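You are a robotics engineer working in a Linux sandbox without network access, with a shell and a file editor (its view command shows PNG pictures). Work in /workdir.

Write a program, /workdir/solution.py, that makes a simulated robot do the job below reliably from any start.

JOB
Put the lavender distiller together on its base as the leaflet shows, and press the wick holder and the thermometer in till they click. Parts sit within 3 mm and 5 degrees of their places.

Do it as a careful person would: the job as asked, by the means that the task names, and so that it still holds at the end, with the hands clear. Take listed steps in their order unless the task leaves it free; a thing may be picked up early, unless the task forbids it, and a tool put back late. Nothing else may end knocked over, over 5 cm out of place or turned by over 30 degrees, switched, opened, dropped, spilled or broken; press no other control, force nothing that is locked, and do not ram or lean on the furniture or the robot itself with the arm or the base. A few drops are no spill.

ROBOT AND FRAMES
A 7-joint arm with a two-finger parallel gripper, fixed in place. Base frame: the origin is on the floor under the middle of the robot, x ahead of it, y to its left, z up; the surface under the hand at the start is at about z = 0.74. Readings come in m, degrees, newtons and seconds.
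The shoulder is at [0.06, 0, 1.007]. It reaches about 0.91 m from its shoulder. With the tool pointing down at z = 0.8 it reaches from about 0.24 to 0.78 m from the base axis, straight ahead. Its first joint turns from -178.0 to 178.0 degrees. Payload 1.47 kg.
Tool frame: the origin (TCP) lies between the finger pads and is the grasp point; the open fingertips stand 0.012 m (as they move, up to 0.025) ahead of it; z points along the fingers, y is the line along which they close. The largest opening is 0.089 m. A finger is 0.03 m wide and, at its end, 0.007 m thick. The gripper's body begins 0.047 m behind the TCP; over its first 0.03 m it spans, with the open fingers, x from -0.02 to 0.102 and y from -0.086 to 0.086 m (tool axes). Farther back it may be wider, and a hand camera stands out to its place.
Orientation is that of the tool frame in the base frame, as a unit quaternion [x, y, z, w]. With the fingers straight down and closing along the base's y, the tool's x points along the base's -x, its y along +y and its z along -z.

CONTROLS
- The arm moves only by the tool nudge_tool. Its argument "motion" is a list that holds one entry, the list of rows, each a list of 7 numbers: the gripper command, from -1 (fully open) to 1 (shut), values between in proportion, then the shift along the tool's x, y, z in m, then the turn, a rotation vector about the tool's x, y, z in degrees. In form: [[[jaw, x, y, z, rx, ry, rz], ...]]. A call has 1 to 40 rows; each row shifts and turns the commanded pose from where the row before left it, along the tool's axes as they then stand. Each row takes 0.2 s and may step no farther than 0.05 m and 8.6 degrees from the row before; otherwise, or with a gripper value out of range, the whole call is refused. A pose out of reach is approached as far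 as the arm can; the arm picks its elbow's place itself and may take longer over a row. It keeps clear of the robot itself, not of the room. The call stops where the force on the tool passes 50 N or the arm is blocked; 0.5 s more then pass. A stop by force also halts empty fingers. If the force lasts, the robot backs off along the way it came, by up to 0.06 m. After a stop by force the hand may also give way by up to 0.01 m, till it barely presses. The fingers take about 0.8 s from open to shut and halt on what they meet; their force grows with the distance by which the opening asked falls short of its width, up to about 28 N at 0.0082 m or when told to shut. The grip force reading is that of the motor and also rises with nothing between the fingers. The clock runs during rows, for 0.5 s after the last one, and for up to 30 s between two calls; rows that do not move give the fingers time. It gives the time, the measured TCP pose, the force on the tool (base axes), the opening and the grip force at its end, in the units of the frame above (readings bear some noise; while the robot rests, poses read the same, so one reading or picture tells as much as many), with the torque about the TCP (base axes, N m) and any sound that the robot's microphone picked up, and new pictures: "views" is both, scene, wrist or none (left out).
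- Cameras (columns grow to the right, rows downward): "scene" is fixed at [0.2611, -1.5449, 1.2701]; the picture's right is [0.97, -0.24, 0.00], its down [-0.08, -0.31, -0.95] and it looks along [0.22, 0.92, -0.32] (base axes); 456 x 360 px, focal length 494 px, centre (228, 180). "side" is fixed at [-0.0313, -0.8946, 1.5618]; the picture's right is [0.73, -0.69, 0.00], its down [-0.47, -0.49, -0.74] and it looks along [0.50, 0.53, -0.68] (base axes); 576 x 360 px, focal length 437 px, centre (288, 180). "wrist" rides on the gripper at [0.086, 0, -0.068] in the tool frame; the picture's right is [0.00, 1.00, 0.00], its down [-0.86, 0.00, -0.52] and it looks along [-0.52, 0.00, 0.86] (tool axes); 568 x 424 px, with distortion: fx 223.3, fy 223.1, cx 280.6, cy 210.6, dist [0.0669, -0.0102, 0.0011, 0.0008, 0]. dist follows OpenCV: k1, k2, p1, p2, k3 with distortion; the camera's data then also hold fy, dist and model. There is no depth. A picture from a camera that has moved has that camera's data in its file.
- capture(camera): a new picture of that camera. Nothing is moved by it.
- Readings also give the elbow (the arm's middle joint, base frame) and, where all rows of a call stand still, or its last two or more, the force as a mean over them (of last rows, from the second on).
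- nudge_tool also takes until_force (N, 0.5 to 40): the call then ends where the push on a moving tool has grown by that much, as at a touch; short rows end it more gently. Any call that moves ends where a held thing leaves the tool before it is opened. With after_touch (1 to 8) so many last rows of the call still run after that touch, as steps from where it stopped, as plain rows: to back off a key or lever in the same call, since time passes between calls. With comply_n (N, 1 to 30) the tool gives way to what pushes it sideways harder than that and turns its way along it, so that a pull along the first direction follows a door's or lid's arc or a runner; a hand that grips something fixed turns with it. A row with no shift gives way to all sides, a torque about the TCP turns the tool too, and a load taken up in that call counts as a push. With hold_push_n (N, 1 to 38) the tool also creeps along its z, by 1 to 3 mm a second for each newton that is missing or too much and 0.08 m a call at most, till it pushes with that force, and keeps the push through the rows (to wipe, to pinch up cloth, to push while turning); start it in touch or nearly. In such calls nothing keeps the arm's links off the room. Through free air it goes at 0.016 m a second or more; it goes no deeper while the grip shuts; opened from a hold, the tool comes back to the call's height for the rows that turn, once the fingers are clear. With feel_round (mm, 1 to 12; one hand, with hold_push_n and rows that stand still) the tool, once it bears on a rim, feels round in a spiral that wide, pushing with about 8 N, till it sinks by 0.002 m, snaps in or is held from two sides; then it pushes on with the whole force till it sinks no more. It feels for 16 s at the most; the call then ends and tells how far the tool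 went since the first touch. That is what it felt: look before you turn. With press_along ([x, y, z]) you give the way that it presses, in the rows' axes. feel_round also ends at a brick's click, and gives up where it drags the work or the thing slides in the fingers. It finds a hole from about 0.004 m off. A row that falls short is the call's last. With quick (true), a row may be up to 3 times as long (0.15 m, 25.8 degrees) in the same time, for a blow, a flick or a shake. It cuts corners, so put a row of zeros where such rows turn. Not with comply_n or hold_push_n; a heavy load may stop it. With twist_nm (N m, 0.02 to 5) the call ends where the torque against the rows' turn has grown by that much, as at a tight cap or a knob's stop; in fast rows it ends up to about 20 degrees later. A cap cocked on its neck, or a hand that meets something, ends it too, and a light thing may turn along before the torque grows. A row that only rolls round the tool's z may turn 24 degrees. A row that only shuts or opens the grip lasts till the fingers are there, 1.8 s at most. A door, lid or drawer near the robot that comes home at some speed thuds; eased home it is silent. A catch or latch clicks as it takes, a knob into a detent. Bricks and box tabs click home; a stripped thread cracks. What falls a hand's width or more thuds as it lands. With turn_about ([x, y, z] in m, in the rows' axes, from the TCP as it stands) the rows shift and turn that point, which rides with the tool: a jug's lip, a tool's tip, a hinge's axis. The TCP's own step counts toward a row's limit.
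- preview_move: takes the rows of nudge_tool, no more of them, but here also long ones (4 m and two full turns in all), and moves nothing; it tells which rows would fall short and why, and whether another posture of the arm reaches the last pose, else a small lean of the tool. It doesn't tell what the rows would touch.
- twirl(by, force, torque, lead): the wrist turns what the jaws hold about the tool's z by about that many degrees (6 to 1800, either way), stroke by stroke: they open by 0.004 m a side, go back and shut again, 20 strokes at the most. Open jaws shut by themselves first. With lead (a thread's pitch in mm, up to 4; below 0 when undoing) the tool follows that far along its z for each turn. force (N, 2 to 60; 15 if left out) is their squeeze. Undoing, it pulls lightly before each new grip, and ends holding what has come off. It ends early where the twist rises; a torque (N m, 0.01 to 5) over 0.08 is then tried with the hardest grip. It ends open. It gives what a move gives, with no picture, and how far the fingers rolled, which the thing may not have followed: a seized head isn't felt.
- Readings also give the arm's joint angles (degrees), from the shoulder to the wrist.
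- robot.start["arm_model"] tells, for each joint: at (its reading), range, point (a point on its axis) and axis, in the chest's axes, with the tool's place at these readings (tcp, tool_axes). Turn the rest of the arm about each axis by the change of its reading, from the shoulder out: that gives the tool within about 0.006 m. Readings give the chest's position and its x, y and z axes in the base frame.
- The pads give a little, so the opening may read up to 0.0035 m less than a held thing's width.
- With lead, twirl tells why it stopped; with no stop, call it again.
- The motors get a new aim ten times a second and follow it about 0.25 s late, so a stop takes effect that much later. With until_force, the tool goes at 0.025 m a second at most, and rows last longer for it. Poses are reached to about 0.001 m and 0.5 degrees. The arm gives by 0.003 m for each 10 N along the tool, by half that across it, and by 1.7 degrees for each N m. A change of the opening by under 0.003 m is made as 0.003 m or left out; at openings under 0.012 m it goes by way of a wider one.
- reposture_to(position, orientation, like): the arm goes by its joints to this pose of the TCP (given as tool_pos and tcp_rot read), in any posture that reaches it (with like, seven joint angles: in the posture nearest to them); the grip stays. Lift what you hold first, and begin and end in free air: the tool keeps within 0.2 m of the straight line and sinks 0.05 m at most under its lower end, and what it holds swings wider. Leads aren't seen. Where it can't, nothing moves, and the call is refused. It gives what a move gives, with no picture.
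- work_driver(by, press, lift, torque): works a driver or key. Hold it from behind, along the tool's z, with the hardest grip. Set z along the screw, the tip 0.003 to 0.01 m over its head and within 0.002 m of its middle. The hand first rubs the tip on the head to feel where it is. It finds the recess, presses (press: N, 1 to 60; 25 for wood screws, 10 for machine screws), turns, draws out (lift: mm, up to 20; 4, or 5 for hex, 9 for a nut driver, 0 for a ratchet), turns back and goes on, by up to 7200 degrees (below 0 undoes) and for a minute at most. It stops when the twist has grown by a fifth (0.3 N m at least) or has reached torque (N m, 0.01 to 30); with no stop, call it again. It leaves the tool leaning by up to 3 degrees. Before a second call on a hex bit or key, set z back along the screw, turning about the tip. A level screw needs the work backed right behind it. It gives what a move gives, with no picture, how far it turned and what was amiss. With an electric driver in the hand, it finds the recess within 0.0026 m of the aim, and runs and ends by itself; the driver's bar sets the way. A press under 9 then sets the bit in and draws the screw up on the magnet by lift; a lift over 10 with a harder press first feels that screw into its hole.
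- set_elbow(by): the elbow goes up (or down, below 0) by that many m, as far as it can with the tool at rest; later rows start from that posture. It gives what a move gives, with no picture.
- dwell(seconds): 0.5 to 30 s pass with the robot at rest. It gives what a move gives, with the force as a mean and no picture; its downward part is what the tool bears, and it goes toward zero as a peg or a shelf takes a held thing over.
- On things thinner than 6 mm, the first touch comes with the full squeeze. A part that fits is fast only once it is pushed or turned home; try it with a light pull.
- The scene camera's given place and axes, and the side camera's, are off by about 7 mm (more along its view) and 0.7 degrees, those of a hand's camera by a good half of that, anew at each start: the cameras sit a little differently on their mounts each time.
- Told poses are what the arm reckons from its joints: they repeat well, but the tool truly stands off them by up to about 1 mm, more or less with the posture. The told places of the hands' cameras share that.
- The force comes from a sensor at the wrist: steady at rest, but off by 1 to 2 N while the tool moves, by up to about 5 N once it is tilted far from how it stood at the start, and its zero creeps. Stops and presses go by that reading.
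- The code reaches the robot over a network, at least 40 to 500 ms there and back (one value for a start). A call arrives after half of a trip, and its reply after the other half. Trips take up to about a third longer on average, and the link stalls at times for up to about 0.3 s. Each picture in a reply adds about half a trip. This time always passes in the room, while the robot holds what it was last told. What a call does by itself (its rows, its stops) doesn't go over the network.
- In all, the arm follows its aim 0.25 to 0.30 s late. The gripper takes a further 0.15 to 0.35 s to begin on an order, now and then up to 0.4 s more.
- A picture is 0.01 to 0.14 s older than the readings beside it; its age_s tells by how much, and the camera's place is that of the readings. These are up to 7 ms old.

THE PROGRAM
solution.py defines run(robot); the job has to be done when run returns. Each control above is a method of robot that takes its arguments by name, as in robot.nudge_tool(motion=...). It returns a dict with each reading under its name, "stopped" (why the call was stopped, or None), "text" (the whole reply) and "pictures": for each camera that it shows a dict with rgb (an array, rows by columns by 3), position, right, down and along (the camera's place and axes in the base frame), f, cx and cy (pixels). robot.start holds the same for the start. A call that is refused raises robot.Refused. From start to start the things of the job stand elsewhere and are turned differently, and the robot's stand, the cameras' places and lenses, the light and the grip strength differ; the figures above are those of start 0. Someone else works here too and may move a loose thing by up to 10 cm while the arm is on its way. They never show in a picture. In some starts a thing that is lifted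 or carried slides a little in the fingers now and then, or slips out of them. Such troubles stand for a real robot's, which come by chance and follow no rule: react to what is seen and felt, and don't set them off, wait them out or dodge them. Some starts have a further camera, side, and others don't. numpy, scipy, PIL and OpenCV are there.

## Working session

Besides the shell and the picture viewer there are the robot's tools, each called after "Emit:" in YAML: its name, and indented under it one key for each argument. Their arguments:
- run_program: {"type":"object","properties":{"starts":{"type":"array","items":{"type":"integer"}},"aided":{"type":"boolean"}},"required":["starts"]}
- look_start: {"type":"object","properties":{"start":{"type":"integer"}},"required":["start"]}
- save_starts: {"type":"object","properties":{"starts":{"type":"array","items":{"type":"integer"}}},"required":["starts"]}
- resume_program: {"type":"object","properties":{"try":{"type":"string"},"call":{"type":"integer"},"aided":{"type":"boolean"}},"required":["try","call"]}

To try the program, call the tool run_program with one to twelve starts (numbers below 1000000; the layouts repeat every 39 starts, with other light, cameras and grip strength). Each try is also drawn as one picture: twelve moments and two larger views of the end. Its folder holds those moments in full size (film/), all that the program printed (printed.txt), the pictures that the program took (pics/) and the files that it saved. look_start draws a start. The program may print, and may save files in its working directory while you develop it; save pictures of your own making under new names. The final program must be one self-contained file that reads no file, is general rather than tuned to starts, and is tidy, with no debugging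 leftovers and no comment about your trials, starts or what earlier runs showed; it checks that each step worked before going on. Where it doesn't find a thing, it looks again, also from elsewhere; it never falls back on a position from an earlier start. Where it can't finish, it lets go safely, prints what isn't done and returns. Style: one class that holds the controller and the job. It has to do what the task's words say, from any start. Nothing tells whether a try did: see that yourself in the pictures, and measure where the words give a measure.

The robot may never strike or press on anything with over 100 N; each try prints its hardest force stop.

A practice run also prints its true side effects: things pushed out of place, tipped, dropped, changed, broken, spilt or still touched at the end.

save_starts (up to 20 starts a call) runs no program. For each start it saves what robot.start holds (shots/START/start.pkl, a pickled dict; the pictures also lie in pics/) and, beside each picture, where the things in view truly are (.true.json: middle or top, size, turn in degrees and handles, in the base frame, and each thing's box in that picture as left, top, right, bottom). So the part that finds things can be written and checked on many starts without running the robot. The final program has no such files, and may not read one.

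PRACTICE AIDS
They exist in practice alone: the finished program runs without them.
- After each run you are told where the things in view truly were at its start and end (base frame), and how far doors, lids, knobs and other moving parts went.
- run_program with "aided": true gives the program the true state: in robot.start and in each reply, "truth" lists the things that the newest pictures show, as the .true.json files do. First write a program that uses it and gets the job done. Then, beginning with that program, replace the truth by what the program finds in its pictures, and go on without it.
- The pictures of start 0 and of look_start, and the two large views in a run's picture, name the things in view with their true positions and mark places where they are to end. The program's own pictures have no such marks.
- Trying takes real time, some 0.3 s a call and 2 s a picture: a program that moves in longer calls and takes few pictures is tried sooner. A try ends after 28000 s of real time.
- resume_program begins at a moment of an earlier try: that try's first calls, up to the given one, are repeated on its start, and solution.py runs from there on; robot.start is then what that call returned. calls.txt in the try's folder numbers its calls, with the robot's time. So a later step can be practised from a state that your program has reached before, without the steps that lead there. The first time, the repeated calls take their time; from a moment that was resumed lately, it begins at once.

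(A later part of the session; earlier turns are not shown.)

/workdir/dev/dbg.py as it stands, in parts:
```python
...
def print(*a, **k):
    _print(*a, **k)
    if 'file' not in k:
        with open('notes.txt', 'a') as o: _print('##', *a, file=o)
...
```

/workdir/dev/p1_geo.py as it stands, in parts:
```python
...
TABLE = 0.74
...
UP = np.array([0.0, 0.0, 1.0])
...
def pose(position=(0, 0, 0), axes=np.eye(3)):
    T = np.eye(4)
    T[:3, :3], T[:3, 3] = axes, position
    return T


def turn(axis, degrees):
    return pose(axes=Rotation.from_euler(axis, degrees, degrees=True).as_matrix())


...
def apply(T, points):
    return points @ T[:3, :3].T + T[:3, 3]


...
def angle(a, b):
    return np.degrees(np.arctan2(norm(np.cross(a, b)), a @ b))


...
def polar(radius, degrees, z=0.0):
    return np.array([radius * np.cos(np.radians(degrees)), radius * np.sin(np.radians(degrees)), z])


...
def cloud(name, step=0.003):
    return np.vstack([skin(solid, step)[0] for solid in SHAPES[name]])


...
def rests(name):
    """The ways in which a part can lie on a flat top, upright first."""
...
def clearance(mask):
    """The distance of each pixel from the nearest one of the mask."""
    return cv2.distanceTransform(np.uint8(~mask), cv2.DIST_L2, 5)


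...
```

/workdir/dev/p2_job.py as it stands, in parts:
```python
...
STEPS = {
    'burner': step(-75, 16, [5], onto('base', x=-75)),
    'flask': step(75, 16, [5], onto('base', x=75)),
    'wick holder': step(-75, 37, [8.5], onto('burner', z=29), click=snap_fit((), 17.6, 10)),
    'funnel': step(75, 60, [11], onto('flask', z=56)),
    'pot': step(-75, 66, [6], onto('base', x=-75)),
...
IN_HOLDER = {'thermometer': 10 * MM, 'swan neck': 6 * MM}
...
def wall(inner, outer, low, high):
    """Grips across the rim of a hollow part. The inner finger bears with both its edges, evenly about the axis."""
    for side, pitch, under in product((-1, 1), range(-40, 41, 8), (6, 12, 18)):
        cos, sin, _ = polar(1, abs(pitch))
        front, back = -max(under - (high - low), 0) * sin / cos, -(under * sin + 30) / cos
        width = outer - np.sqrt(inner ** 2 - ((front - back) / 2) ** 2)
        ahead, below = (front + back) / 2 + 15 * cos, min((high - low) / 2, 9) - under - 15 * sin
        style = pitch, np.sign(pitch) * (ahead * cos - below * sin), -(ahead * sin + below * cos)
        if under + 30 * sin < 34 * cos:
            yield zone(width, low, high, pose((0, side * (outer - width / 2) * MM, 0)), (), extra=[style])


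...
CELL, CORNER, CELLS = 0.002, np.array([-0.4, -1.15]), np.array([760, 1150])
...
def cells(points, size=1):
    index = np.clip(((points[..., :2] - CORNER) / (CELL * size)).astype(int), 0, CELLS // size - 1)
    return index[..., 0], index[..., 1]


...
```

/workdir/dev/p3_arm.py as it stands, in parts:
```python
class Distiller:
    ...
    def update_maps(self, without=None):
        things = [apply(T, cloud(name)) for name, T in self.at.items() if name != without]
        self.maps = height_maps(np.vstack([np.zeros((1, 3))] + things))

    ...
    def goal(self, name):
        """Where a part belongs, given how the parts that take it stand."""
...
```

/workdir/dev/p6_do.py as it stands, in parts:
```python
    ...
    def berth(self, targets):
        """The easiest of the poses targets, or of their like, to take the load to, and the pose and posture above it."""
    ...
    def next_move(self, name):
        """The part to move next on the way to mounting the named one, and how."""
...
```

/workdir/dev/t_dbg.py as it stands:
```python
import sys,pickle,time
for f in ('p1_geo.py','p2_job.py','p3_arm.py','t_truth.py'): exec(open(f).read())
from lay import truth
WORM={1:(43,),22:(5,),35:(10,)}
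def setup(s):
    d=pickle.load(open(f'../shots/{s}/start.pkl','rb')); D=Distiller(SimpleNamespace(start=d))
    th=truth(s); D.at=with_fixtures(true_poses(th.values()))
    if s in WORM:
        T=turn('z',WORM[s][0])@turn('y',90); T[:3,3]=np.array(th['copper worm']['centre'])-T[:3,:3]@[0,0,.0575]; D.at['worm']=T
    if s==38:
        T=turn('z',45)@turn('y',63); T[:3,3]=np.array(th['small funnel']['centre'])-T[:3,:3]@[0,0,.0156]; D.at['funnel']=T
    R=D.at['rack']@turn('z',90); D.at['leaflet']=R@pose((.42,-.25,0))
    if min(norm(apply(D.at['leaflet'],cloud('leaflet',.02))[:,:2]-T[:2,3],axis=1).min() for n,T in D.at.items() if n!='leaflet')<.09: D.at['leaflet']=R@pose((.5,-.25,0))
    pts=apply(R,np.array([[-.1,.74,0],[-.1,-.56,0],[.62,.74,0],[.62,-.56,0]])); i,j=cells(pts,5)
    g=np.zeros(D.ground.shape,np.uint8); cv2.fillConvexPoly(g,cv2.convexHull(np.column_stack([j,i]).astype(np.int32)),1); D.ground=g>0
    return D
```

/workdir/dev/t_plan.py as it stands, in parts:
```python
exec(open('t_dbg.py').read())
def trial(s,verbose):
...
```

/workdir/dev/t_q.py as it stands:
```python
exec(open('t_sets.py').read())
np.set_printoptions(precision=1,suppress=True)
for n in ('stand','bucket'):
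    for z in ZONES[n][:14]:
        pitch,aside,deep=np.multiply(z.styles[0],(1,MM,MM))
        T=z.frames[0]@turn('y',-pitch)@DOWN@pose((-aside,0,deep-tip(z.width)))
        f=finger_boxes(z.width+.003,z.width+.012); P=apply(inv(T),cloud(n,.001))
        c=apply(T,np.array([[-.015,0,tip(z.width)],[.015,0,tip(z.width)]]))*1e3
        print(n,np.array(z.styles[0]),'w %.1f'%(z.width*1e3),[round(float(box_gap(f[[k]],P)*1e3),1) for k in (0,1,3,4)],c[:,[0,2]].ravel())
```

```bash
cd /workdir/dev; cat p4_see.py; cat p5_find.py; cat dbg.py; cat build.sh
```

```text
    # ------------------------------------------------------------ seeing

    def look(self):
        """Takes a picture with the hand's camera."""
        self.call('capture', camera='wrist')
        picture, width = self.state['pictures']['wrist'], self.state['gripper_width']
        told = camera_pose(picture)
        fingers = apply(inv(told @ self.eye) @ self.tool, corners(finger_boxes(width, width)))
        usable, tint = ~cover(self.lens, fingers, 3) & (self.lens.rays[..., 1] < 0.74), tints(picture['rgb'])
        usable[:3] = usable[:, :3] = usable[:, -3:] = False
        if np.count_nonzero(greenish(tint)) > 5000:
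            self.table_tint = np.median(tint[greenish(tint)], axis=0)
        belief = beliefs(np.float32(tint - self.table_tint))
        return SimpleNamespace(picture=picture, told=told, tool=self.tool, usable=usable,
                               belief=belief, ground=belief[:, :2].max(1), telling=usable.ravel(),
                               image=cv2.GaussianBlur(np.sqrt(picture['rgb'].astype(np.float32) + 4), (0, 0), 0.6),
                               load={self.load: self.tool @ self.held} if self.load else {})

    def in_front(self, name, view, rays):
        """How far along the rays of a view the first known thing other than the named one is met."""
        origin, first = (view.told @ self.eye)[:3, 3], np.full(len(rays), np.inf)
        for other, T in {**self.at, **view.load}.items():
            if other != name:
                near = norm(np.cross(unit(rays), apply(T, middle(other)) - origin), axis=1) < extent(other)
                if near.any():
                    first[near] = np.minimum(first[near], cast(SHAPES[other], T, origin, rays[near])[0])
        return first

    def visible_outline(self, name, T, view):
        """Points and tangents, in a thing's frame, of the edges that a view should show of it."""
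        camera, pieces = view.told @ self.eye, []
        distance = norm(apply(T, middle(name)) - camera[:3, 3])
        for solid in SHAPES[name]:
            if distance < solid.sharp:
                eye = apply(inv(T @ solid.frame), camera[:3, 3])
                points, tangents, normals = outline(solid, eye, 2.5 * distance / self.lens.f[0])
                R = solid.frame[:3, :3]
                pieces.append((apply(solid.frame, points), tangents @ R.T, normals @ R.T))
        points, tangents, normals = [np.vstack(column) for column in zip(*pieces)]
        rays = apply(T, points + 0.0004 * normals) - camera[:3, 3]
        seen = np.flatnonzero(view.usable[pixel_index(self.lens, project(self.lens, rays @ camera[:3, :3]))])
        first = np.minimum(cast(SHAPES[name], T, camera[:3, 3], rays[seen])[0], self.in_front(name, view, rays[seen]))
        return points[seen[first > 0.999]], tangents[seen[first > 0.999]]

    def fit(self, name, start, views, spread, frame=None, reaches=(6, 4, 3, 2, 2), calibrate=False):
        """Fits a thing's outline to the edges in some views. Gives its pose and the share of the outline found.

        spread tells how far it may be off, in mm and degrees, along and about the axes of frame.
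        """
        frame = pose(apply(start, middle(name))) if frame is None else frame
        pivot, axes = frame[:3, 3], frame[:3, :3]
        spread = np.r_[spread, np.repeat([4, 0.6] if calibrate else [1e-4, 1e-4], 3)]
        spread = np.r_[spread * np.tile(np.repeat([MM, np.pi / 180], 3), 2), [0.0003] * 3 * len(views)]
        x, T = np.zeros(len(spread)), start
        if calibrate:
            x[6:12] = *self.eye[:3, 3], *Rotation.from_matrix(self.eye[:3, :3]).as_rotvec()
        for round_, reach in enumerate(reaches):
            if round_ % 2 == 0:
                outlines = [self.visible_outline(name, T, view) for view in views]
            normal, pull, found = np.diag(spread ** -2), -x / spread ** 2, []
            for k, (view, (points, tangents)) in enumerate(zip(views, outlines)):
                if len(points) < 5:
                    continue
                camera = shifted(view.told @ self.eye, x[12 + 3 * k:15 + 3 * k])
                world, R = apply(T, points), camera[:3, :3]
                local = apply(inv(camera), world)
                pixels = project(self.lens, local)
                slopes = (project(self.lens, local[:, None] + 1e-5 * np.eye(3)) - pixels[:, None]) / 1e-5
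                across = unit(np.einsum('ni,nij->nj', tangents @ T[:3, :3].T @ R, slopes))[:, ::-1] * [1, -1]
                offset, weight = find_edges(view.image, pixels, across, reach)
                slope = np.einsum('nij,nj->ni', slopes, across)
                J = np.zeros((len(points), len(x)))
                J[:, :12] = np.hstack([slope @ R.T @ axes, np.cross(world - pivot, slope @ R.T) @ axes,
                                       -slope, -np.cross(local, slope)])
                J[:, 12 + 3 * k:15 + 3 * k] = -slope @ R.T
                found.append(weight * np.exp(-offset ** 2 / 1.5))
                weight = weight / (1 + (offset / (0.3 * reach)) ** 2)
                normal, pull = normal + J.T @ (J * weight[:, None]), pull + J.T @ (weight * offset)
            x += np.linalg.solve(normal, pull)
            T = swung(start, pivot, axes @ x[:3], axes @ x[3:6])
            if calibrate:
                self.eye = pose(x[6:9], Rotation.from_rotvec(x[9:12]).as_matrix())
        return T, np.concatenate(found).mean() if found else 0.0

    def vantage(self, point, distance, bearing, lean):
        """A tool pose and posture from which the camera looks at a point, or None. At bearing 0 it is on the far side."""
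        tool = turn('z', heading(point - self.pivots[0]) + bearing) @ turn('y', -lean) @ turn('z', 180) @ DOWN
        camera = tool @ self.mount
        tool[:3, 3] = point - distance * unit(camera[:3, 2] - 0.15 * camera[:3, 1]) - camera[:3, 3]
        tool = raised(tool, max(depth_in(self.maps.loose, tool[None], self.carried()).max() + 0.012, 0))
        postures, good = self.inverse(tool[None])
        return (tool, postures[0]) if good[0] and self.arm_clear(postures)[0] else None

    def views_of(self, point, choices, count):
        """Up to count views of a point, from those of the choices of distance, bearing and lean that work out."""
        views = []
        for choice in choices:
            place = self.vantage(point, *choice) if len(views) < count else None
            if place and self.route(place[1]) is not None:
                self.travel(*place)
                views.append(self.look())
        return views

    def calibrate(self, survey):
        """Finds how the camera truly sits on the hand, from views of the base from several sides."""
        self.update_maps()
        point, views = apply(self.at['base'], middle('base')), []
        for bearings in ((-110, -80, -50), (0, -20, 20), (110, 80, 50), (155, -155, 130, -130)):
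            views += self.views_of(point, product((0.24, 0.3), bearings, (10, -10, 25, -25, 40, -40)), 1)
        views += self.views_of(point, product((0.22, 0.28), (0, 30, -30), (45, 35)), 1)
        self.align(survey + views)
        for name in list(self.at):
            self.refine(name, survey + views, 2)

    def align(self, views):
        """Fits the base and the camera's place on the hand together."""
        self.at['base'] = self.fit('base', self.at['base'], views, (6, 6, 1, 0.05, 0.05, 3),
                                   reaches=(7, 6, 5, 4, 3, 2, 2), calibrate=True)[0]

    def settle(self, name, T, views, loose):
        """Fits a thing that rests about at T, off by about loose mm, to the views that show it largest."""
        frame, swing = pose(apply(T, middle(name))), np.degrees(loose * MM / extent(name))
        spin = 8 * loose if name == 'worm' else 0.01
        if abs(T[2, 2]) < 0.9:
            frame, spread = frame @ turn('z', heading(T[:3, 2])), (loose, loose, 0.5, spin, 2, swing)
        else:
            spread = (loose, loose, 0.4, 0.3, 0.3, swing if name in SYMMETRY else spin)
        sizes = np.array([self.size_in(name, T, view) for view in views])
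        views = [views[k] for k in np.argsort(-sizes)[:5] if sizes[k] > 0]
        reaches = (7, 5, 3, 2, 2) if loose > 1.5 else (3, 2, 2)
        starts = T @ SPINS[::4] if name == 'worm' and loose > 1.5 else [T]
        return max((self.fit(name, start, views, spread, frame, reaches) for start in starts), key=lambda f: f[1])

    def size_in(self, name, T, view):
        """The share of a thing that lies in a view's picture, over its distance."""
        local = apply(inv(view.told @ self.eye) @ T, samples(name)[0])
        return view.usable[pixel_index(self.lens, project(self.lens, local))].mean() / norm(local.mean(0))

    def refine(self, name, views, loose):
        """Corrects where a thing stands, and tells whether it is there."""
        T, quality = self.settle(name, self.at[name], views, loose)
        self.note('refine', name, self.at[name], T, quality, self.evidence(name, T, views)[1])
        present = quality > (0.48 if name == 'base' else 0.31) and self.evidence(name, T, views)[1] > -0.8
        if present:
            self.at[name] = T
        return present

    def check_load(self, view):
        """Measures how the load sits between the fingers, where it may have slid down or swung. Gives the slide."""
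        name, start, closing = self.load, view.tool @ self.held, view.tool[:3, 1]
        level, pads = unit(np.cross(closing, UP)), apply(view.tool, UP * (tip(self.grasp.width) - self.grasp.depth / 2))
        frame = pose(pads, np.column_stack([level, closing, np.cross(level, closing)]))
        if name in ('stand', 'bucket'):
            spread, axis = (1.5, 0.7, 1.5, 1, 1, 4), frame[:3, 2]
        elif name == 'swan neck':
            spread, axis = (2, 0.4, 2, 2, 3, 1.5), closing
        else:
            hangs = start[2, 2] > 0.97
            spread, axis = (0.4, 0.2, 1.5, 0.3, 0.6 if hangs else 3, 0.4), closing * (not hangs)
        T, quality = self.fit(name, start, [view], np.minimum(spread, (0.4, 0.2, 0.6, 0.3, 0.4, 1)), frame, (3, 2, 2))
        drops, swings = (-0.001, 0.002) if quality > 0.6 else np.arange(-0.002, 0.015, 0.003), (0, -5, 5)
        starts = [swung(start, pads, -frame[:3, 2] * drop, axis * np.radians(swing))
                  for drop, swing in product(drops, swings if axis.any() else (0,))]
        reaches = (6, 4, 3, 2, 2) if spread[0] > 1 else (4, 3, 2, 2)
        slid, better = max((self.fit(name, other, [view], spread, frame, reaches) for other in starts), key=lambda f: f[1])
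        self.note('load', name, self.held, inv(view.tool) @ T, quality, inv(view.tool) @ slid, better, self.grasp)
        T = slid if better > quality + (0.03 if spread[0] > 1 else 0.12) else T
        self.held, view.load = inv(view.tool) @ T, {name: T}
        return (apply(T, apply(inv(start), pads)) - pads) @ view.tool[:3, 2]

    # ------------------------------------------------------------ finding things

    def paint(self, name, T, view, most=np.inf):
        """Pixels that a thing covers in a view (flat indices, thinned to about most), their materials and weight."""
        camera = view.told @ self.eye
        pixels = np.flatnonzero(cover(self.lens, [apply(inv(camera) @ T, cloud(name, 0.008))], 2) & view.usable)
        weight = int(len(pixels) / most) + 1
        pixels = np.random.default_rng(0).permutation(pixels)[::weight]
        stuff = cast(SHAPES[name], T, camera[:3, 3], self.lens.rays.reshape(-1, 3)[pixels] @ camera[:3, :3].T)[1]
        return pixels[stuff > 0], stuff[stuff > 0], weight

    def explain(self, view, name, T):
        """Takes a known thing out of a view's evidence. Bare wood and slate stay, as a ground for other things."""
        pixels, stuff, _ = self.paint(name, T, view)
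        painted = np.zeros(view.usable.shape, int)
        painted.flat[pixels] = stuff
        view.telling &= ~grown(painted > MATERIALS.index('slate'), 8 if name == 'leaflet' else 2).ravel()
        for material in (MATERIALS.index('wood'), MATERIALS.index('slate')):
            pixels = grown(painted == material, 2).ravel()
            view.ground[pixels] = np.maximum(view.ground[pixels], view.belief[pixels, material])

    def sift(self, view, known, size):
        """Marks the pixels of a view that can tell of things up to a size, other than the known ones."""
        camera = view.told @ self.eye
        rays = self.lens.rays @ camera[:3, :3].T
        on_table = self.ground[cells(camera[:3, 3] + rays * (TABLE - camera[2, 3]) / np.minimum(rays[..., 2:], -1e-3), 5)]
        view.telling, view.ground = (view.usable & on_table).ravel(), view.belief[:, 0].copy()
        for name, T in {**known, **view.load}.items():
            self.explain(view, name, T)
        radius = 1.2 * size * self.lens.f[0] / (camera[2, 3] - TABLE)
        cores = clearance(view.ground.reshape(on_table.shape) > -1) > radius
        view.telling &= (clearance(cores) > radius + 3).ravel()

    def evidence(self, name, T, views):
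        """How much the colours in some views speak for a thing at T: in all, and for each of its pixels."""
        total, count = 0.0, 0
        for view in views:
            if self.size_in(name, T, view) > 0:
                pixels, stuff, weight = self.paint(name, T, view, 1000)
                total += weight * (view.belief[pixels, stuff] - view.ground[pixels]) @ view.telling[pixels]
                count += weight * view.telling[pixels].sum()
        return total, total / (count + 30)

    def volume(self, views, area):
        """A grid over some cells of the table, with what the sifted views tell of each material at each point."""
        low, high = (np.argwhere(area).min(0) - 5) * 5 * CELL + CORNER, (np.argwhere(area).max(0) + 5) * 5 * CELL + CORNER
        ticks = [np.arange(*axis, dtype='f4') for axis in zip([*low, TABLE + 0.004], [*high, TABLE + 0.135], VOXEL)]
        points = np.stack(np.meshgrid(*ticks, indexing='ij'), -1)
        total, weights = np.zeros((*points.shape[:3], len(MATERIALS)), 'f4'), 3
        for view in views:
            local = apply(np.float32(inv(view.told @ self.eye)), points)
            pixels = np.ravel_multi_index(pixel_index(self.lens, project(self.lens, local)), view.usable.shape)
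            weight = view.telling[pixels] / (np.einsum('...i,...i', local, local) + 0.02)
            total += (view.belief - view.ground[:, None])[pixels] * weight[..., None]
            weights = weights + weight
        total /= weights[..., None]
        feet = points[:, :, 0] - UP * 0.004
        if 'base' in self.at:
            board = SHAPES['base'][0].points[1]
            feet[(np.abs(apply(inv(self.at['base']), feet)) < board).all(2), 2] += board[2]
        i, j = np.nonzero(grown(total[:, :, :4].max((2, 3)) > 0.3, 12) & area[cells(feet, 5)])
        seeds = np.ravel_multi_index((i, j, np.where(feet[i, j, 2] > TABLE + 0.008, 2, 0), 0 * i), total.shape)
        return SimpleNamespace(values=total.ravel(), strides=np.array(total.strides[:3]) // 4, seeds=seeds, feet=feet[i, j])

    @staticmethod
    def guesses(name, volume):
        """Poses of a thing at the few places where it fits a volume best, in every way in which it can rest."""
        (points, stuff), tables, places = samples(name), [], []
        for group in stances(name) if len(volume.seeds) else ():
            best, which = np.full(len(volume.seeds), -np.inf), np.zeros(len(volume.seeds), int)
            for k, T in enumerate(group):
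                offsets = np.int64(np.floor(apply(T, points) / VOXEL + [0.5, 0.5, 0.01])) @ volume.strides + stuff
                rough = volume.values.take(volume.seeds[:, None] + offsets[:16], mode='clip').mean(1)
                kept = np.flatnonzero(rough > 0)
                score = volume.values.take(volume.seeds[kept, None] + offsets, mode='clip').mean(1)
                which[kept[score > best[kept]]], best[kept] = k, np.maximum(best[kept], score)
            tables.append((group, best, which))
        overall = np.max([best for _, best, _ in tables] or [[0]], 0)
        while overall.max() > 0.2 and len(places) < 4:
            places.append(norm(volume.feet - volume.feet[overall.argmax()], axis=1) < max(0.03, 0.8 * extent(name)))
            overall[places[-1]] = 0
        for place, (group, best, which) in product(places, tables):
            k = np.where(place, best, 0).argmax()
            if place[k] and best[k] > 0:
                yield pose(volume.feet[k]) @ group[which[k]]

    def search(self, names, views, area):
        """Looks for things on some cells of the table. Those that explain most of the views are accepted first."""
        names = [name for name in names if name not in self.at]
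        if not (names and views and area.any()):
            return
        for view in views:
            self.sift(view, self.at, max(map(extent, names)))
        volume, queue = self.volume(views, area), []
        for name in names:
            queue += [(self.evidence(name, T, views)[0], name, T, None) for T in self.guesses(name, volume)]
        while queue:
            queue.sort(key=lambda entry: entry[0])
            promised, name, T, quality = queue.pop()
            least = 0.3 if name in TINY else 1.0
            if name in self.at or self.evidence(name, T, views)[1] < least / 2:
                continue
            if quality is None:
                T, quality = self.settle(name, T, views, 4)
            total, each = self.evidence(name, T, views)
            merit = total * min(quality + 0.25, 1) * (1 if T[2, 2] > 0.9 else 0.85)
            self.note('guess', name, T, total, each, quality, merit)
            if each < least or quality < 0.15:
                continue
            if merit < 0.999 * promised:
                queue.append((merit, name, T, quality))
            else:
                self.at[name] = T
                self.note('found', name, T, total, each, quality, merit)
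                for view in views:
                    self.explain(view, name, T)
        if any(name in self.at for name in names):
            self.search(names, views, area)

    def identify(self, name, views):
        """Settles how a part rests, by trying every way. Tells whether it is there at all."""
        T, fits = self.at[name], []
        foot = pose([*apply(T, middle(name))[:2], apply(T, cloud(name))[:, 2].min()]) @ turn('z', heading(T[:3, 2]))
        others = [foot @ turn('z', a) @ rest for rest in rests(name) if name not in SYMMETRY
                  for a in range(0, 360, 360 if abs(rest[2, 2]) > 0.99 else 24 if name in TINY else 180)]
        for start in [T, *others]:
            fitted, quality = self.settle(name, start, views, 3)
            fits.append((quality + 0.1 * self.evidence(name, fitted, views)[1] + 0.04 * (start is T), fitted))
        self.note('identify', name, fits)
        self.at[name] = max(fits, key=lambda f: f[0])[1]
        return self.refine(name, views, 1)

    def sweep(self, distance, offset):
        """Views of the whole table, from two rings around the robot."""
        views, margin = [], clearance(self.ground)
        for radius, lean, bearings in ((0.42, 12, range(-120, 121, 30)), (0.70, 35, range(135, -136, -30))):
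            for bearing in bearings:
                point, beyond = [polar(r, bearing + offset, TABLE) + self.pivots[0] * [1, 1, 0]
                                 for r in (radius, max(radius, 0.55))]
                if margin[cells(beyond, 5)] < 6 or not self.ground.any():
                    views += self.views_of(point, [(distance, 0, lean), (distance, 0, lean + 12)], 1)
        return views

    def circle(self, point, distance):
        """Three views of a point: one from above and one from either side."""
        views = []
        for bearings, leans in (((0, 30, -30), (25, 35, 45, 10)), ((70, 40, 100), (-5, 10, 45, -25)),
                                ((-70, -40, -100), (-5, 10, 45, -25))):
            views += self.views_of(point, [(distance, bearing, lean) for lean in leans for bearing in bearings], 1)
        return views

    def search_all(self, views, area):
        for names in (FIXTURES, [name for name in STEPS if name not in SMALL], STEPS):
            self.search([name for name in names if name != self.load], views, area)

    def survey(self):
        """Finds the table and all that stands on it, and calibrates the camera."""
        views = []
        for distance, offset in ((0.48, 0), (0.52, 15)):
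            if 'base' not in self.at:
                views += self.sweep(distance, offset)
                self.ground = table_top([view.picture for view in views])
                self.search(FIXTURES, views, self.ground)
        if 'base' not in self.at:
            raise Lost('the base is nowhere to be seen')
        self.align(views)
        self.search_all(views, self.ground)
        self.calibrate(views)
        self.examined = {name for name, T in self.at.items() if T[2, 2] > 0.9 and name not in TINY}

    def lose(self, name, point):
        self.at.pop(name, None)
        self.examined.discard(name)
        self.missed[name] = np.array([*point[:2], TABLE])

    def watch(self, view):
        """Checks in a view that the loose things around still stand where they did."""
        for name, T in list(self.at.items()):
            if name not in self.done and self.size_in(name, T, view) > 2.2 and self.evidence(name, T, [view])[1] < -1.2:
                self.note('gone', name, self.evidence(name, T, [view])[1])
                self.lose(name, T[:3, 3])
        if self.missed:
            raise Trouble(f'the {" and the ".join(self.missed)} moved')

    def find(self, wanted):
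        """Looks for things near where they were missed; for the wanted one and the base, all over the table."""
        self.update_maps()
        self.rise()
        self.set_fingers(OPEN)
        base_moved = 'base' not in self.at
        while self.missed:
            name, point = self.missed.popitem()
            if name not in self.at:
                around = np.zeros_like(self.ground)
                around[cells(point, 5)] = True
                views = self.circle(point, 0.45 if name == 'base' else 0.3)
                self.search_all(views, self.ground & (clearance(around) < 25))
                self.update_maps()
        for name, (distance, offset) in product(('base', wanted), ((0.44, 15), (0.36, 0))):
            if name not in self.at:
                self.search_all(self.sweep(distance, offset), self.ground)
                self.update_maps()
        for name in ('base', wanted):
            if name not in self.at:
                raise Lost(f'the {name} is nowhere to be seen')
        if base_moved:
            self.refine('base', self.circle(apply(self.at['base'], middle('base')), 0.36), 2)
            self.at.update({name: self.at['base'] @ T for name, T in self.done.items()})


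# ======================= development wrapper =======================
import pickle, time, os, traceback
np.set_printoptions(precision=1, suppress=True, linewidth=200)
class Tap:
    def __init__(s, robot):
        s.r = robot; s.start = robot.start; s.Refused = robot.Refused; s.n = 0; s.log = []; s.truth = {}; s.pics = 0; s.notes = []
        s.see(robot.start)
    def see(s, r):
        for t in r.get('truth') or []: s.truth[t['name']] = t
    def __getattr__(s, name):
        def f(**kw):
            t = time.time()
            try: r = getattr(s.r, name)(**kw)
            except s.Refused as e:
                s.log.append((name, kw, str(e))); raise
            s.n += 1; s.see(r); s.pics += name == 'capture'
            s.log.append((name, kw, r))
            with open('trace.txt', 'a') as o:
                o.write('%d %s t=%.1f real=%.1f p=%s w=%s F=%s q=%s %s %s\n' % (s.n, name, r.get('time', 0), time.time() - t, r.get('tool_pos'), r.get('gripper_width'), r.get('ft_force'), r.get('joint angles'), kw.get('until_force', ''), (r.get('stopped') or '')[:90] + ' ' + str(r.get('heard', ''))))
            return r
        return f
def diff(A, B):
    return (B - A)[:3, 3] * 1e3, Rotation.from_matrix(B[:3, :3] @ A[:3, :3].T).as_rotvec(degrees=True)
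_print = print
def print(*a, **k):
    _print(*a, **k)
    if 'file' not in k:
        with open('notes.txt', 'a') as o: _print('##', *a, file=o)
class Dev(Distiller):
    def note(s, what, name, *a):
        s.robot.notes.append((s.robot.n, what, name, a if what in ('load', 'placed') else None, dict(s.at) if what in ('load','plan','placed') else None))
        tr = true_poses(s.robot.truth.values()).get(name); out = [s.robot.n, what, name]
        if what == 'refine':
            out += ['moved', *diff(a[0], a[1]), 'q %.2f e %.1f' % (a[2], a[3])]
            if tr is not None: out += ['vs truth', (apply(a[1], middle(name)) - apply(tr, middle(name))) * 1e3]
        elif what == 'load':
            out += ['moved', diff(a[0], a[1])[0], 'q %.2f' % a[2], 'alt', *diff(a[0], a[3]), 'q %.2f' % a[4], 'SLID' if a[4] > a[2] + (.03 if name in ('stand','bucket','swan neck') else .12) else '']
            if tr is not None: out += ['vs truth', (apply(s.tool @ a[1], middle(name)) - apply(tr, middle(name))) * 1e3 @ s.tool[:3, :3], 'tilt %.1f/%.1f' % (angle((s.tool @ a[1])[:3, 2], UP), angle(tr[:3, 2], UP))]
        elif what == 'width': out += ['%.1f of %.1f' % (a[0] * 1e3, a[1] * 1e3)]
        elif what == 'sink': out += [a[0] * 1e3, a[1], a[2]]
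        elif what == 'press': out += [a[0], a[1] * 1e3, a[2], 'z %.4f' % a[3], a[4], 'true z', [t['foot_top_z'] for t in s.robot.truth.values() if t['name'] in ('wick holder', 'thermometer')]]
        elif what == 'guess' or what == 'found' and s.robot.n < 30: return
        elif what == 'found':
            out += ['%.0f e %.1f q %.2f' % a[1:4]]
            if tr is not None: out += ['vs truth', (apply(a[0], middle(name)) - apply(tr, middle(name))) * 1e3, 'ang %d' % angle(a[0][:3, 2], tr[:3, 2])]
        elif what == 'identify':
            f = sorted(a[0], key=lambda f: -f[0]); other = [g for g in f if angle(g[1][:3, 2], f[0][1][:3, 2]) > 20][:2]
            out += ['%.2f tilt %d off %d;' % (g[0], angle(g[1][:3, 2], UP), angle(g[1][:3, 2], tr[:3, 2]) if tr is not None else -1) for g in f[:1] + other]
        elif what == 'placed':
            out += ['free', (apply(a[1], middle(name)) - apply(a[0], middle(name))) * 1e3, 'tilt %.1f q %.2f' % (angle(a[1][:3, 2], UP), a[2])]
            if tr is not None: out += ['true', (inv(s.at['base']) @ tr)[:3, 3] * 1e3, 'tilt', angle(tr[:3, 2], UP).round(), 'seen', (inv(s.at['base']) @ s.at[name])[:3, 3] * 1e3]
        elif what == 'plan':
            m = a[0]; out += [m.final, 'cost %.1f lean %d' % (m.grasp.cost, angle(m.perch[:3, 2], -UP)), m.posture.round()]
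        else: out += list(a)
        with open('notes.txt', 'a') as o: print(*out, file=o)
    tries = 0
    def advance(s, name):
        try: Distiller.advance(s, name)
        except Trouble as e:
            s.tries += 1
            if s.tries > 7: raise Lost('DBG ABORT ' + str(e))
            raise
        if s.robot.n > 900: raise Lost('DBG ABORT calls')
def run(robot):
    tap = Tap(robot); D = Dev(tap); t = time.time()
    try: D.run()
    except Exception: traceback.print_exc()
    print('calls', tap.n, 'pics', tap.pics, 'real %.0f' % (time.time() - t), 'cpu %.0f' % time.process_time(), 'sim', D.state['time'], 'eye', *diff(np.eye(4), D.eye))
    pickle.dump((robot.start, tap.log), open('log.pkl', 'wb')); pickle.dump(([n for n in tap.notes if n[4] is not None], D.eye, D.ground), open('notes.pkl', 'wb'))
#!/bin/bash
# build.sh [truth|dbg|final]
cd /workdir/dev
case $1 in
 truth) cat p1_geo.py p2_job.py p3_arm.py p4_see.py p5_truth.py p6_do.py t_truth.py dbg.py > ../solution.py;;
 dbg) cat p1_geo.py p2_job.py p3_arm.py p4_see.py p5_find.py p6_do.py t_truth.py dbg.py > ../solution.py;;
 *) cat p1_geo.py p2_job.py p3_arm.py p4_see.py p5_find.py p6_do.py | grep -v '^ *self\.note(' > ../solution.py;;
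esac
python3 -m py_compile ../solution.py && wc -l ../solution.py
```

```bash
cd /workdir/dev; export OMP_NUM_THREADS=1; sed -i 's/style = pitch, np.sign(pitch) \* (ahead \* cos - below \* sin)/style = pitch, -np.sign(pitch) * (ahead * cos - below * sin)/' p2_job.py; cat t_sets.py; python3 t_q.py
```

```text
import sys,pickle,time,glob
for f in ('p1_geo.py','p2_job.py','p3_arm.py'): src=open(f).read(); exec(src) if f!='p3_arm.py' else None
import os
parts=['p3_arm.py','p4_see.py']+(['p5_find.py'] if os.path.exists('p5_find.py') else [])+['p6_do.py']
exec(''.join(open(f).read() for f in parts)); exec(open('t_truth.py').read())
from lay import truth
SETS={1:'009',4:'009',8:'009',12:'010',16:'010',19:'010',22:'010',38:'010'}
WORM={1:43,22:5,35:10}
class Fake:
    Refused=Exception
    def capture(s,camera): return dict(pictures={'wrist':s.pic},stopped=None)
def load(s):
    d=pickle.load(open(f'../shots/{s}/start.pkl','rb')); r=Fake(); r.start=d; D=Distiller(r); D.note=lambda *a:None
    S=pickle.load(open(f'../runs/{SETS[s]}_start{s}/shots.pkl','rb')); views=[]; th=dict(truth(s))
    for x in S:
        r.pic=x['pic']; D.state['tool_pos']=x['p']; D.state['tcp_rot']=Rotation.from_matrix(x['R']).as_quat(); v=D.look(); v.rgb=x['pic']['rgb']; views.append(v)
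        th.update({t['name']:t for t in x['truth']})
    at=with_fixtures(true_poses(th.values()))
    if s in WORM:
        T=turn('z',WORM[s])@turn('y',90); T[:3,3]=np.array(th['copper worm']['centre'])-T[:3,:3]@[0,0,.0575]; at['worm']=T
    if s==38:
        T=turn('z',45)@turn('y',63); T[:3,3]=np.array(th['small funnel']['centre'])-T[:3,:3]@[0,0,.0156]; at['funnel']=T
    return D,views,at
stand [-40.   -1.3  15. ] w 20.3 [1.9, 1.7, 1.5, 1.5] [  0.9  76.7 -22.1  96. ]
stand [-32.   -1.1  11.2] w 18.5 [2.0, 1.9, 1.5, 1.6] [  5.9  80.1 -19.6  96. ]
stand [-32.    0.   17.6] w 19.3 [1.8, 1.8, 1.5, 1.5] [  3.4  74.1 -22.1  90. ]
stand [-24.   -0.8   8.1] w 17.3 [2.0, 2.0, 1.5, 2.5] [  9.7  83.8 -17.8  96. ]
stand [-24.   -0.   14.3] w 17.9 [1.9, 1.9, 1.5, 1.5] [  7.9  77.8 -19.5  90. ]
stand [-24.   -0.   20.9] w 17.9 [1.9, 1.9, 1.5, 1.5] [  5.2  71.8 -22.2  84. ]
stand [-16.   -0.6   5.5] w 16.6 [2.0, 2.8, 1.5, 3.0] [ 12.4  87.7 -16.5  96. ]
stand [-16.   -0.   11.6] w 16.9 [2.0, 2.0, 1.5, 1.6] [ 11.2  81.7 -17.6  90. ]
stand [-16.    0.   17.8] w 16.9 [2.0, 2.0, 1.5, 1.5] [  9.5  75.7 -19.3  84. ]
stand [-8.  -0.3  3.2] w 16.1 [2.0, 3.0, 1.5, 3.0] [ 14.1  91.8 -15.6  96. ]
stand [-8.   0.   9.2] w 16.3 [2.0, 2.2, 1.5, 2.8] [ 13.6  85.8 -16.1  90. ]
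stand [-8.  -0.  15.2] w 16.3 [2.0, 2.0, 1.5, 1.5] [ 12.7  79.8 -17.   84. ]
stand [0. 0. 1.] w 15.9 [2.1, 3.0, 1.5, 3.0] [ 15.  96. -15.  96.]
stand [0. 0. 7.] w 15.9 [2.1, 3.0, 1.5, 3.0] [ 15.  90. -15.  90.]
bucket [-40.   -3.9  11.9] w 9.8 [1.2, 1.1, 1.0, 1.4] [  0.9  52.3 -22.1  71.6]
bucket [-32.   -3.2   7.8] w 8.2 [1.3, 1.2, 1.0, 1.9] [  5.9  55.7 -19.6  71.6]
bucket [-32.   -1.6  13.9] w 9.3 [1.2, 1.2, 1.0, 1.1] [  4.   49.7 -21.4  65.6]
bucket [-24.   -2.4   4.5] w 7.2 [1.3, 1.3, 1.0, 2.7] [  9.7  59.4 -17.8  71.6]
bucket [-24.   -1.2  10.5] w 7.9 [1.3, 1.3, 1.0, 1.8] [  8.3  53.4 -19.1  65.6]
bucket [-24.   -0.   16.5] w 8.7 [1.3, 1.2, 1.0, 1.0] [  7.   47.4 -20.4  59.6]
bucket [-16.   -1.7   1.7] w 6.5 [1.4, 2.1, 1.0, 3.0] [ 12.4  63.3 -16.5  71.6]
bucket [-16.   -0.8   7.7] w 7.0 [1.4, 1.3, 1.0, 1.8] [ 11.5  57.3 -17.3  65.6]
bucket [-16.    0.   13.7] w 7.4 [1.4, 1.3, 1.0, 1.2] [ 10.7  51.3 -18.2  59.6]
bucket [-8.  -0.8 -0.8] w 6.1 [1.4, 3.0, 1.0, 3.0] [ 14.1  67.4 -15.6  71.6]
bucket [-8.  -0.4  5.2] w 6.3 [1.4, 1.4, 1.0, 2.8] [ 13.7  61.4 -16.   65.6]
bucket [-8.  -0.  11.2] w 6.5 [1.4, 1.4, 1.0, 1.8] [ 13.3  55.4 -16.4  59.6]
bucket [ 0.  0. -3.] w 5.9 [1.4, 3.0, 1.3, 3.0] [ 15.   71.6 -15.   71.6]
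bucket [0. 0. 3.] w 5.9 [1.4, 3.0, 1.0, 3.0] [ 15.   65.6 -15.   65.6]
```

```bash
cd /workdir/dev; export OMP_NUM_THREADS=1; (timeout 550 python3 t_plan.py 7 12 19 26 22 38 0 1 2 3 4 5 6 8 9 10 11 13 14 15 > /tmp/a.txt 2>&1 & timeout 550 python3 t_plan.py 16 17 18 20 21 23 24 25 27 28 29 30 31 32 33 34 35 36 37 > /tmp/b.txt 2>&1; wait); cat /tmp/a.txt /tmp/b.txt
```

```text
7 21s flask:24/24 wick *:0/0 wick *:65/24 funne:24/24 stand:31/32 bucke:31/31 worm:31/31 lid:32/32 swan :20/20 therm:32/31
12 10s flask:32/31 wick *:65/24 worm:23/23 lid:23/24 helme:24/24 therm:24/23
19 11s wick *:0/0 wick *:65/23 stand:24/23 bucke:24/24 worm:24/24 lid:24/24 therm:24/24
26 15s burne:16/16 wick *:0/0 wick *:65/24 wick :15/15 pot:24/24 sieve:24/23 colum:24/23 baske:23/24 helme:23/23 swan :21/21
22 6s worm*:0/0 wick *:0/0 wick *:65/24 worm:41/48
38 5s wick *:0/0 wick *:65/23 funne:6/56 helme:24/24
0 5s wick *:0/0 wick *:65/24 lid:24/24
1 6s worm*:0/0 wick *:0/0 wick *:65/24 sieve:24/23 worm:41/48
2 5s wick *:0/0 wick *:65/23
3 6s wick *:0/0 wick *:65/24
4 5s wick *:0/0 wick *:65/24
5 5s wick *:0/0 wick *:65/24
6 5s wick *:0/0 wick *:65/24 lid:31/32
8 5s wick *:0/0 wick *:65/24 stand:24/24
9 5s wick *:0/0 wick *:65/24
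10 10s burne:15/15 wick *:0/0 wick *:65/24 baske:31/32 helme:24/24
11 5s wick *:0/0 wick *:65/24 stand:24/24 bucke:32/32 lid:23/24
13 5s wick *:17/17 wick *:65/24 lid:31/31
14 5s wick *:0/0 wick *:65/24
15 8s wick *:0/0 wick *:65/24
16 9s wick *:0/0 wick *:65/24
17 8s wick *:0/0 wick *:65/23 stand:23/24
18 5s wick *:0/0 wick *:65/23
20 5s wick *:0/0 wick *:65/24
21 7s flask:32/32 wick *:0/0 wick *:65/24 lid:23/24
23 6s wick *:21/21 wick *:65/23
24 4s wick *:12/12 wick *:65/23 pot:24/24 lid:24/24
25 5s wick *:0/0 wick *:65/23
27 5s wick *:0/0 wick *:65/24
28 4s wick *:65/23 lid:24/23
29 5s wick *:65/24 lid:24/24
30 5s wick *:0/0 wick *:65/23
31 5s wick *:0/0 wick *:65/24
32 6s wick *:33/33 wick *:65/23 stand:24/23 lid:23/23
33 5s wick *:0/0 wick *:65/23
34 6s wick *:0/0 wick *:65/23
35 6s worm*:0/0 wick *:0/0 wick *:65/24 stand:24/24 worm:41/48
36 9s wick *:0/0 wick *:65/23 worm:24/24
37 5s wick *:0/0 wick *:65/24
```

```bash
cd /workdir/dev; export OMP_NUM_THREADS=1; cat > t_drop.py <<'EOF'
exec(open('t_dbg.py').read())
names=sys.argv[2:] or list(STEPS)
N=int(sys.argv[1])
rng=np.random.default_rng(1)
for n in names:
    n=n.replace('_',' ')
    for ri,rest in enumerate(rests(n)):
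        res=[];tmax=0
        if ri==0 and n not in IN_HOLDER: continue
        if ri==0: continue
        for trial in range(N):
            s=int(rng.integers(39)); D=setup(s)
            for o in STEPS:
                if o==n: break
                D.at[o]=D.goal(o); D.done[o]=None
            old=D.at.pop(n); D.update_maps()
            room=clearance(D.maps.tight>TABLE+.002)*CELL
            for k in range(500):
                c=(old if k%2 else D.at['base'])[:3,3]+polar(rng.uniform(0,.2),rng.uniform(0,360)); c[2]=TABLE
                T=pose(c)@turn('z',rng.uniform(0,360))@rest
                if room[cells(apply(T,cloud(n,.008)))].min()>.012 and D.ground[cells(c,5)]: break
            D.at[n]=T; out=''
            for k in range(5):
                t=time.time()
                try: part,m=D.next_move(n)
                except (Lost,Trouble) as e: out+='X'; tmax=max(tmax,time.time()-t); break
                tmax=max(tmax,time.time()-t)
                held=inv(m.hold); D.load=part; D.held=held; D.grasp=m.grasp; D.state['joint angles']=m.posture
                D.at.pop(part); D.update_maps()
                try: g,p,q=D.berth(m.targets)
                except Trouble: out+='B'; break
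                D.load=None; D.at[part]=g
                out+='o' if part!=n else 'F' if m.final else '%d>'%angle(g[:3,2],UP)
                if m.final and part==n: break
            res.append(out)
        print(n,'tilt %d'%angle(rest[:3,2],UP),'max %.0fs'%tmax,' '.join(res),flush=True)
EOF
(timeout 1500 python3 t_drop.py 5 > /tmp/drop.txt 2>&1 &) ; ./build.sh dbg
```

```text
1660 ../solution.py
```

Emit:
run_program:
  starts: [22,24,38,12]
  aided: true

```text
start 22: the program ran to its end; ended at 994 s after 545 calls; force stops 0; side effects: none; picture: runs/015_start22/film.png
truly, at the start (base frame, m): distiller base middle [0.653, -0.122, 0.776], turned 2.0 degrees; spirit burner middle [0.325, -0.276, 0.754], turned 42.0 degrees; oil flask middle [0.381, -0.601, 0.768], turned -61.0 degrees; small funnel middle [0.388, 0.069, 0.755], turned -120.0 degrees; cooler stand middle [0.619, -0.309, 0.791], turned 113.0 degrees; copper pot middle [0.706, 0.053, 0.782], turned -70.0 degrees; sieve plate middle [0.338, 0.177, 0.75], turned -73.0 degrees; copper column middle [0.547, 0.248, 0.776], turned 91.0 degrees; lavender basket middle [0.527, 0.07, 0.768], turned -71.0 degrees; onion helmet middle [0.52, 0.371, 0.775], turned 125.0 degrees; cooling bucket middle [0.426, -0.266, 0.779], turned 17.0 degrees; copper worm middle [0.473, -0.063, 0.767], turned -82.0 degrees; bucket lid middle [0.505, -0.539, 0.751], turned 36.0 degrees; swan neck middle [0.345, -0.465, 0.8], turned -90.0 degrees; wick holder middle [0.332, 0.26, 0.749], turned -179.0 degrees; thermometer middle [0.38, -0.19, 0.776], turned -90.0 degrees
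truly, at the end (base frame, m): distiller base middle [0.653, -0.122, 0.776], turned 2.0 degrees; spirit burner middle [0.577, -0.124, 0.77], turned 54.0 degrees; oil flask middle [0.728, -0.12, 0.784], turned -15.0 degrees; small funnel middle [0.727, -0.12, 0.815], turned -163.0 degrees; cooler stand middle [0.727, -0.12, 0.807], turned 122.0 degrees; copper pot middle [0.578, -0.123, 0.848], turned -84.0 degrees; sieve plate middle [0.579, -0.124, 0.889], turned -147.0 degrees; copper column middle [0.578, -0.124, 0.918], turned 48.0 degrees; lavender basket middle [0.577, -0.123, 0.934], turned -114.0 degrees; onion helmet middle [0.578, -0.123, 0.98], turned 66.0 degrees; cooling bucket middle [0.727, -0.121, 0.891], turned 77.0 degrees; copper worm middle [0.727, -0.122, 0.896], turned -90.0 degrees; bucket lid middle [0.727, -0.121, 0.935], turned 83.0 degrees; swan neck middle [0.653, -0.122, 0.994], turned 1.0 degrees; thermometer middle [0.678, -0.122, 1.046], turned -74.0 degrees
burner: the burner slipped out of the fingers
The distiller is assembled.
calls 545 pics 153 real 1029 cpu 85 sim 993.5 eye [2.8 0.7 7.7] [-0.3 -0.1 -0.1]

start 24: the program ran to its end; ended at 197 s after 105 calls; force stops 0; side effects: none; picture: runs/015_start24/film.png
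truly, at the start (base frame, m): distiller base middle [0.501, 0.378, 0.776], turned -26.0 degrees; spirit burner middle [0.198, 0.316, 0.754], turned 144.0 degrees; oil flask middle [0.488, 0.118, 0.768], turned 0.0 degrees; small funnel middle [0.403, 0.107, 0.755], turned -63.0 degrees; cooler stand middle [0.72, 0.255, 0.791], turned -26.0 degrees; copper pot middle [0.446, 0.685, 0.782], turned 34.0 degrees; sieve plate middle [0.061, 0.59, 0.75], turned -88.0 degrees; copper column middle [0.173, 0.503, 0.776], turned -45.0 degrees; lavender basket middle [0.302, 0.518, 0.768], turned -165.0 degrees; onion helmet middle [0.208, 0.71, 0.775], turned -96.0 degrees; cooling bucket middle [0.631, 0.15, 0.779], turned 99.0 degrees; copper worm middle [0.228, 0.408, 0.797], turned 129.0 degrees; bucket lid middle [0.818, 0.144, 0.751], turned 36.0 degrees; swan neck middle [0.573, -0.014, 0.8], turned -45.0 degrees; wick holder middle [0.248, 0.346, 0.749], turned 69.0 degrees; thermometer middle [0.403, 0.205, 0.776], turned -45.0 degrees
truly, at the end (base frame, m): distiller base middle [0.501, 0.378, 0.776], turned -26.0 degrees; spirit burner middle [0.433, 0.411, 0.77], turned 72.0 degrees; oil flask middle [0.569, 0.346, 0.784], turned 12.0 degrees; small funnel middle [0.403, 0.107, 0.755], turned -63.0 degrees; cooler stand middle [0.72, 0.255, 0.791], turned -26.0 degrees; copper pot middle [0.446, 0.685, 0.782], turned 34.0 degrees; sieve plate middle [0.061, 0.59, 0.75], turned -88.0 degrees; copper column middle [0.173, 0.503, 0.776], turned -45.0 degrees; lavender basket middle [0.302, 0.518, 0.768], turned -165.0 degrees; onion helmet middle [0.208, 0.71, 0.775], turned -96.0 degrees; cooling bucket middle [0.631, 0.15, 0.779], turned 99.0 degrees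; copper worm middle [0.228, 0.408, 0.797], turned 129.0 degrees; bucket lid middle [0.818, 0.144, 0.751], turned 36.0 degrees; swan neck middle [0.573, -0.014, 0.8], turned -45.0 degrees; wick holder middle [0.248, 0.346, 0.749], turned 69.0 degrees; thermometer middle [0.403, 0.205, 0.776], turned -45.0 degrees
burner: the burner moved
the wick holder cannot be taken where it is
Not done: wick holder, funnel, pot, stand, sieve, bucket, column, worm, basket, lid, helmet, swan neck, thermometer
calls 105 pics 37 real 239 cpu 43 sim 196.9 eye [-0.5 -0.7  3.2] [ 0.2  0.2 -0.3]

start 38: the program ran to its end; ended at 479 s after 229 calls; force stops 0; side effects: none; picture: runs/015_start38/film.png
truly, at the start (base frame, m): distiller base middle [0.494, 0.42, 0.776], turned -38.0 degrees; spirit burner middle [0.218, 0.407, 0.754], turned 143.0 degrees; oil flask middle [0.415, 0.132, 0.768], turned 162.0 degrees; small funnel middle [0.342, 0.326, 0.751], turned -56.0 degrees; cooler stand middle [0.715, 0.199, 0.791], turned -119.0 degrees; copper pot middle [0.286, 0.637, 0.782], turned 136.0 degrees; sieve plate middle [0.191, 0.317, 0.75], turned 11.0 degrees; copper column middle [0.12, 0.441, 0.776], turned -147.0 degrees; lavender basket middle [0.144, 0.598, 0.768], turned 28.0 degrees; onion helmet middle [0.191, 0.762, 0.775], turned -137.0 degrees; cooling bucket middle [0.534, 0.157, 0.779], turned -42.0 degrees; copper worm middle [0.261, 0.483, 0.797], turned 130.0 degrees; bucket lid middle [0.75, 0.043, 0.751], turned 147.0 degrees; swan neck middle [0.573, -0.014, 0.8], turned -45.0 degrees; wick holder middle [0.031, 0.508, 0.749], turned -94.0 degrees; thermometer middle [0.403, 0.205, 0.776], turned -45.0 degrees
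truly, at the end (base frame, m): distiller base middle [0.494, 0.421, 0.776], turned -38.0 degrees; spirit burner middle [0.435, 0.467, 0.77], turned 104.0 degrees; oil flask middle [0.553, 0.374, 0.784], turned -176.0 degrees; small funnel middle [0.71, 0.257, 0.751], turned -57.0 degrees; cooler stand middle [0.715, 0.199, 0.791], turned -119.0 degrees; copper pot middle [0.286, 0.637, 0.782], turned 136.0 degrees; sieve plate middle [0.191, 0.317, 0.75], turned 11.0 degrees; copper column middle [0.12, 0.441, 0.776], turned -147.0 degrees; lavender basket middle [0.144, 0.598, 0.768], turned 28.0 degrees; onion helmet middle [0.191, 0.762, 0.775], turned -137.0 degrees; cooling bucket middle [0.534, 0.157, 0.779], turned -42.0 degrees; copper worm middle [0.261, 0.483, 0.797], turned 130.0 degrees; bucket lid middle [0.75, 0.043, 0.751], turned 147.0 degrees; swan neck middle [0.573, -0.014, 0.8], turned -45.0 degrees; wick holder middle [0.435, 0.467, 0.789], turned 19.0 degrees; thermometer middle [0.403, 0.205, 0.776], turned -45.0 degrees
funnel: the funnel did not stay in its place
the funnel cannot be taken where it is
Not done: funnel, pot, stand, sieve, bucket, column, worm, basket, lid, helmet, swan neck, thermometer
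calls 229 pics 71 real 487 cpu 59 sim 478.5 eye [-3.9  3.3 -0.8] [-0.2 -0.2  0.2]

start 12: the program ran to its end; ended at 834 s after 451 calls; force stops 0; side effects: none; picture: runs/015_start12/film.png
truly, at the start (base frame, m): distiller base middle [0.566, 0.459, 0.776], turned 45.0 degrees; spirit burner middle [0.326, 0.4, 0.754], turned 128.0 degrees; oil flask middle [0.878, 0.142, 0.768], turned 7.0 degrees; small funnel middle [0.261, 0.314, 0.755], turned 8.0 degrees; cooler stand middle [0.72, 0.32, 0.791], turned 114.0 degrees; copper pot middle [0.405, 0.598, 0.782], turned -56.0 degrees; sieve plate middle [0.282, 0.531, 0.75], turned -3.0 degrees; copper column middle [0.374, 0.457, 0.776], turned 121.0 degrees; lavender basket middle [0.163, 0.568, 0.768], turned 123.0 degrees; onion helmet middle [0.343, 0.736, 0.775], turned 174.0 degrees; cooling bucket middle [0.613, 0.165, 0.779], turned -125.0 degrees; copper worm middle [0.477, 0.128, 0.797], turned -26.0 degrees; bucket lid middle [0.745, 0.056, 0.751], turned 116.0 degrees; swan neck middle [0.644, -0.014, 0.8], turned -45.0 degrees; wick holder middle [0.252, 0.463, 0.749], turned 22.0 degrees; thermometer middle [0.474, 0.205, 0.776], turned -45.0 degrees
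truly, at the end (base frame, m): distiller base middle [0.566, 0.459, 0.776], turned 45.0 degrees; spirit burner middle [0.513, 0.406, 0.77], turned 143.0 degrees; oil flask middle [0.619, 0.511, 0.784], turned 35.0 degrees; small funnel middle [0.619, 0.511, 0.815], turned -7.0 degrees; cooler stand middle [0.619, 0.513, 0.807], turned 165.0 degrees; copper pot middle [0.513, 0.407, 0.848], turned -70.0 degrees; sieve plate middle [0.514, 0.407, 0.889], turned -33.0 degrees; copper column middle [0.513, 0.407, 0.918], turned 121.0 degrees; lavender basket middle [0.513, 0.407, 0.934], turned 109.0 degrees; onion helmet middle [0.513, 0.407, 0.98], turned 145.0 degrees; cooling bucket middle [0.619, 0.513, 0.891], turned -79.0 degrees; copper worm middle [0.619, 0.513, 0.896], turned 9.0 degrees; bucket lid middle [0.619, 0.513, 0.935], turned 161.0 degrees; swan neck middle [0.566, 0.46, 0.994], turned 45.0 degrees; thermometer middle [0.584, 0.478, 1.046], turned -30.0 degrees
wick holder: the wick holder moved
The distiller is assembled.
calls 451 pics 139 real 851 cpu 80 sim 833.6 eye [ 0.3  2.7 -2.3] [-0.  -0.  -0.1]
```

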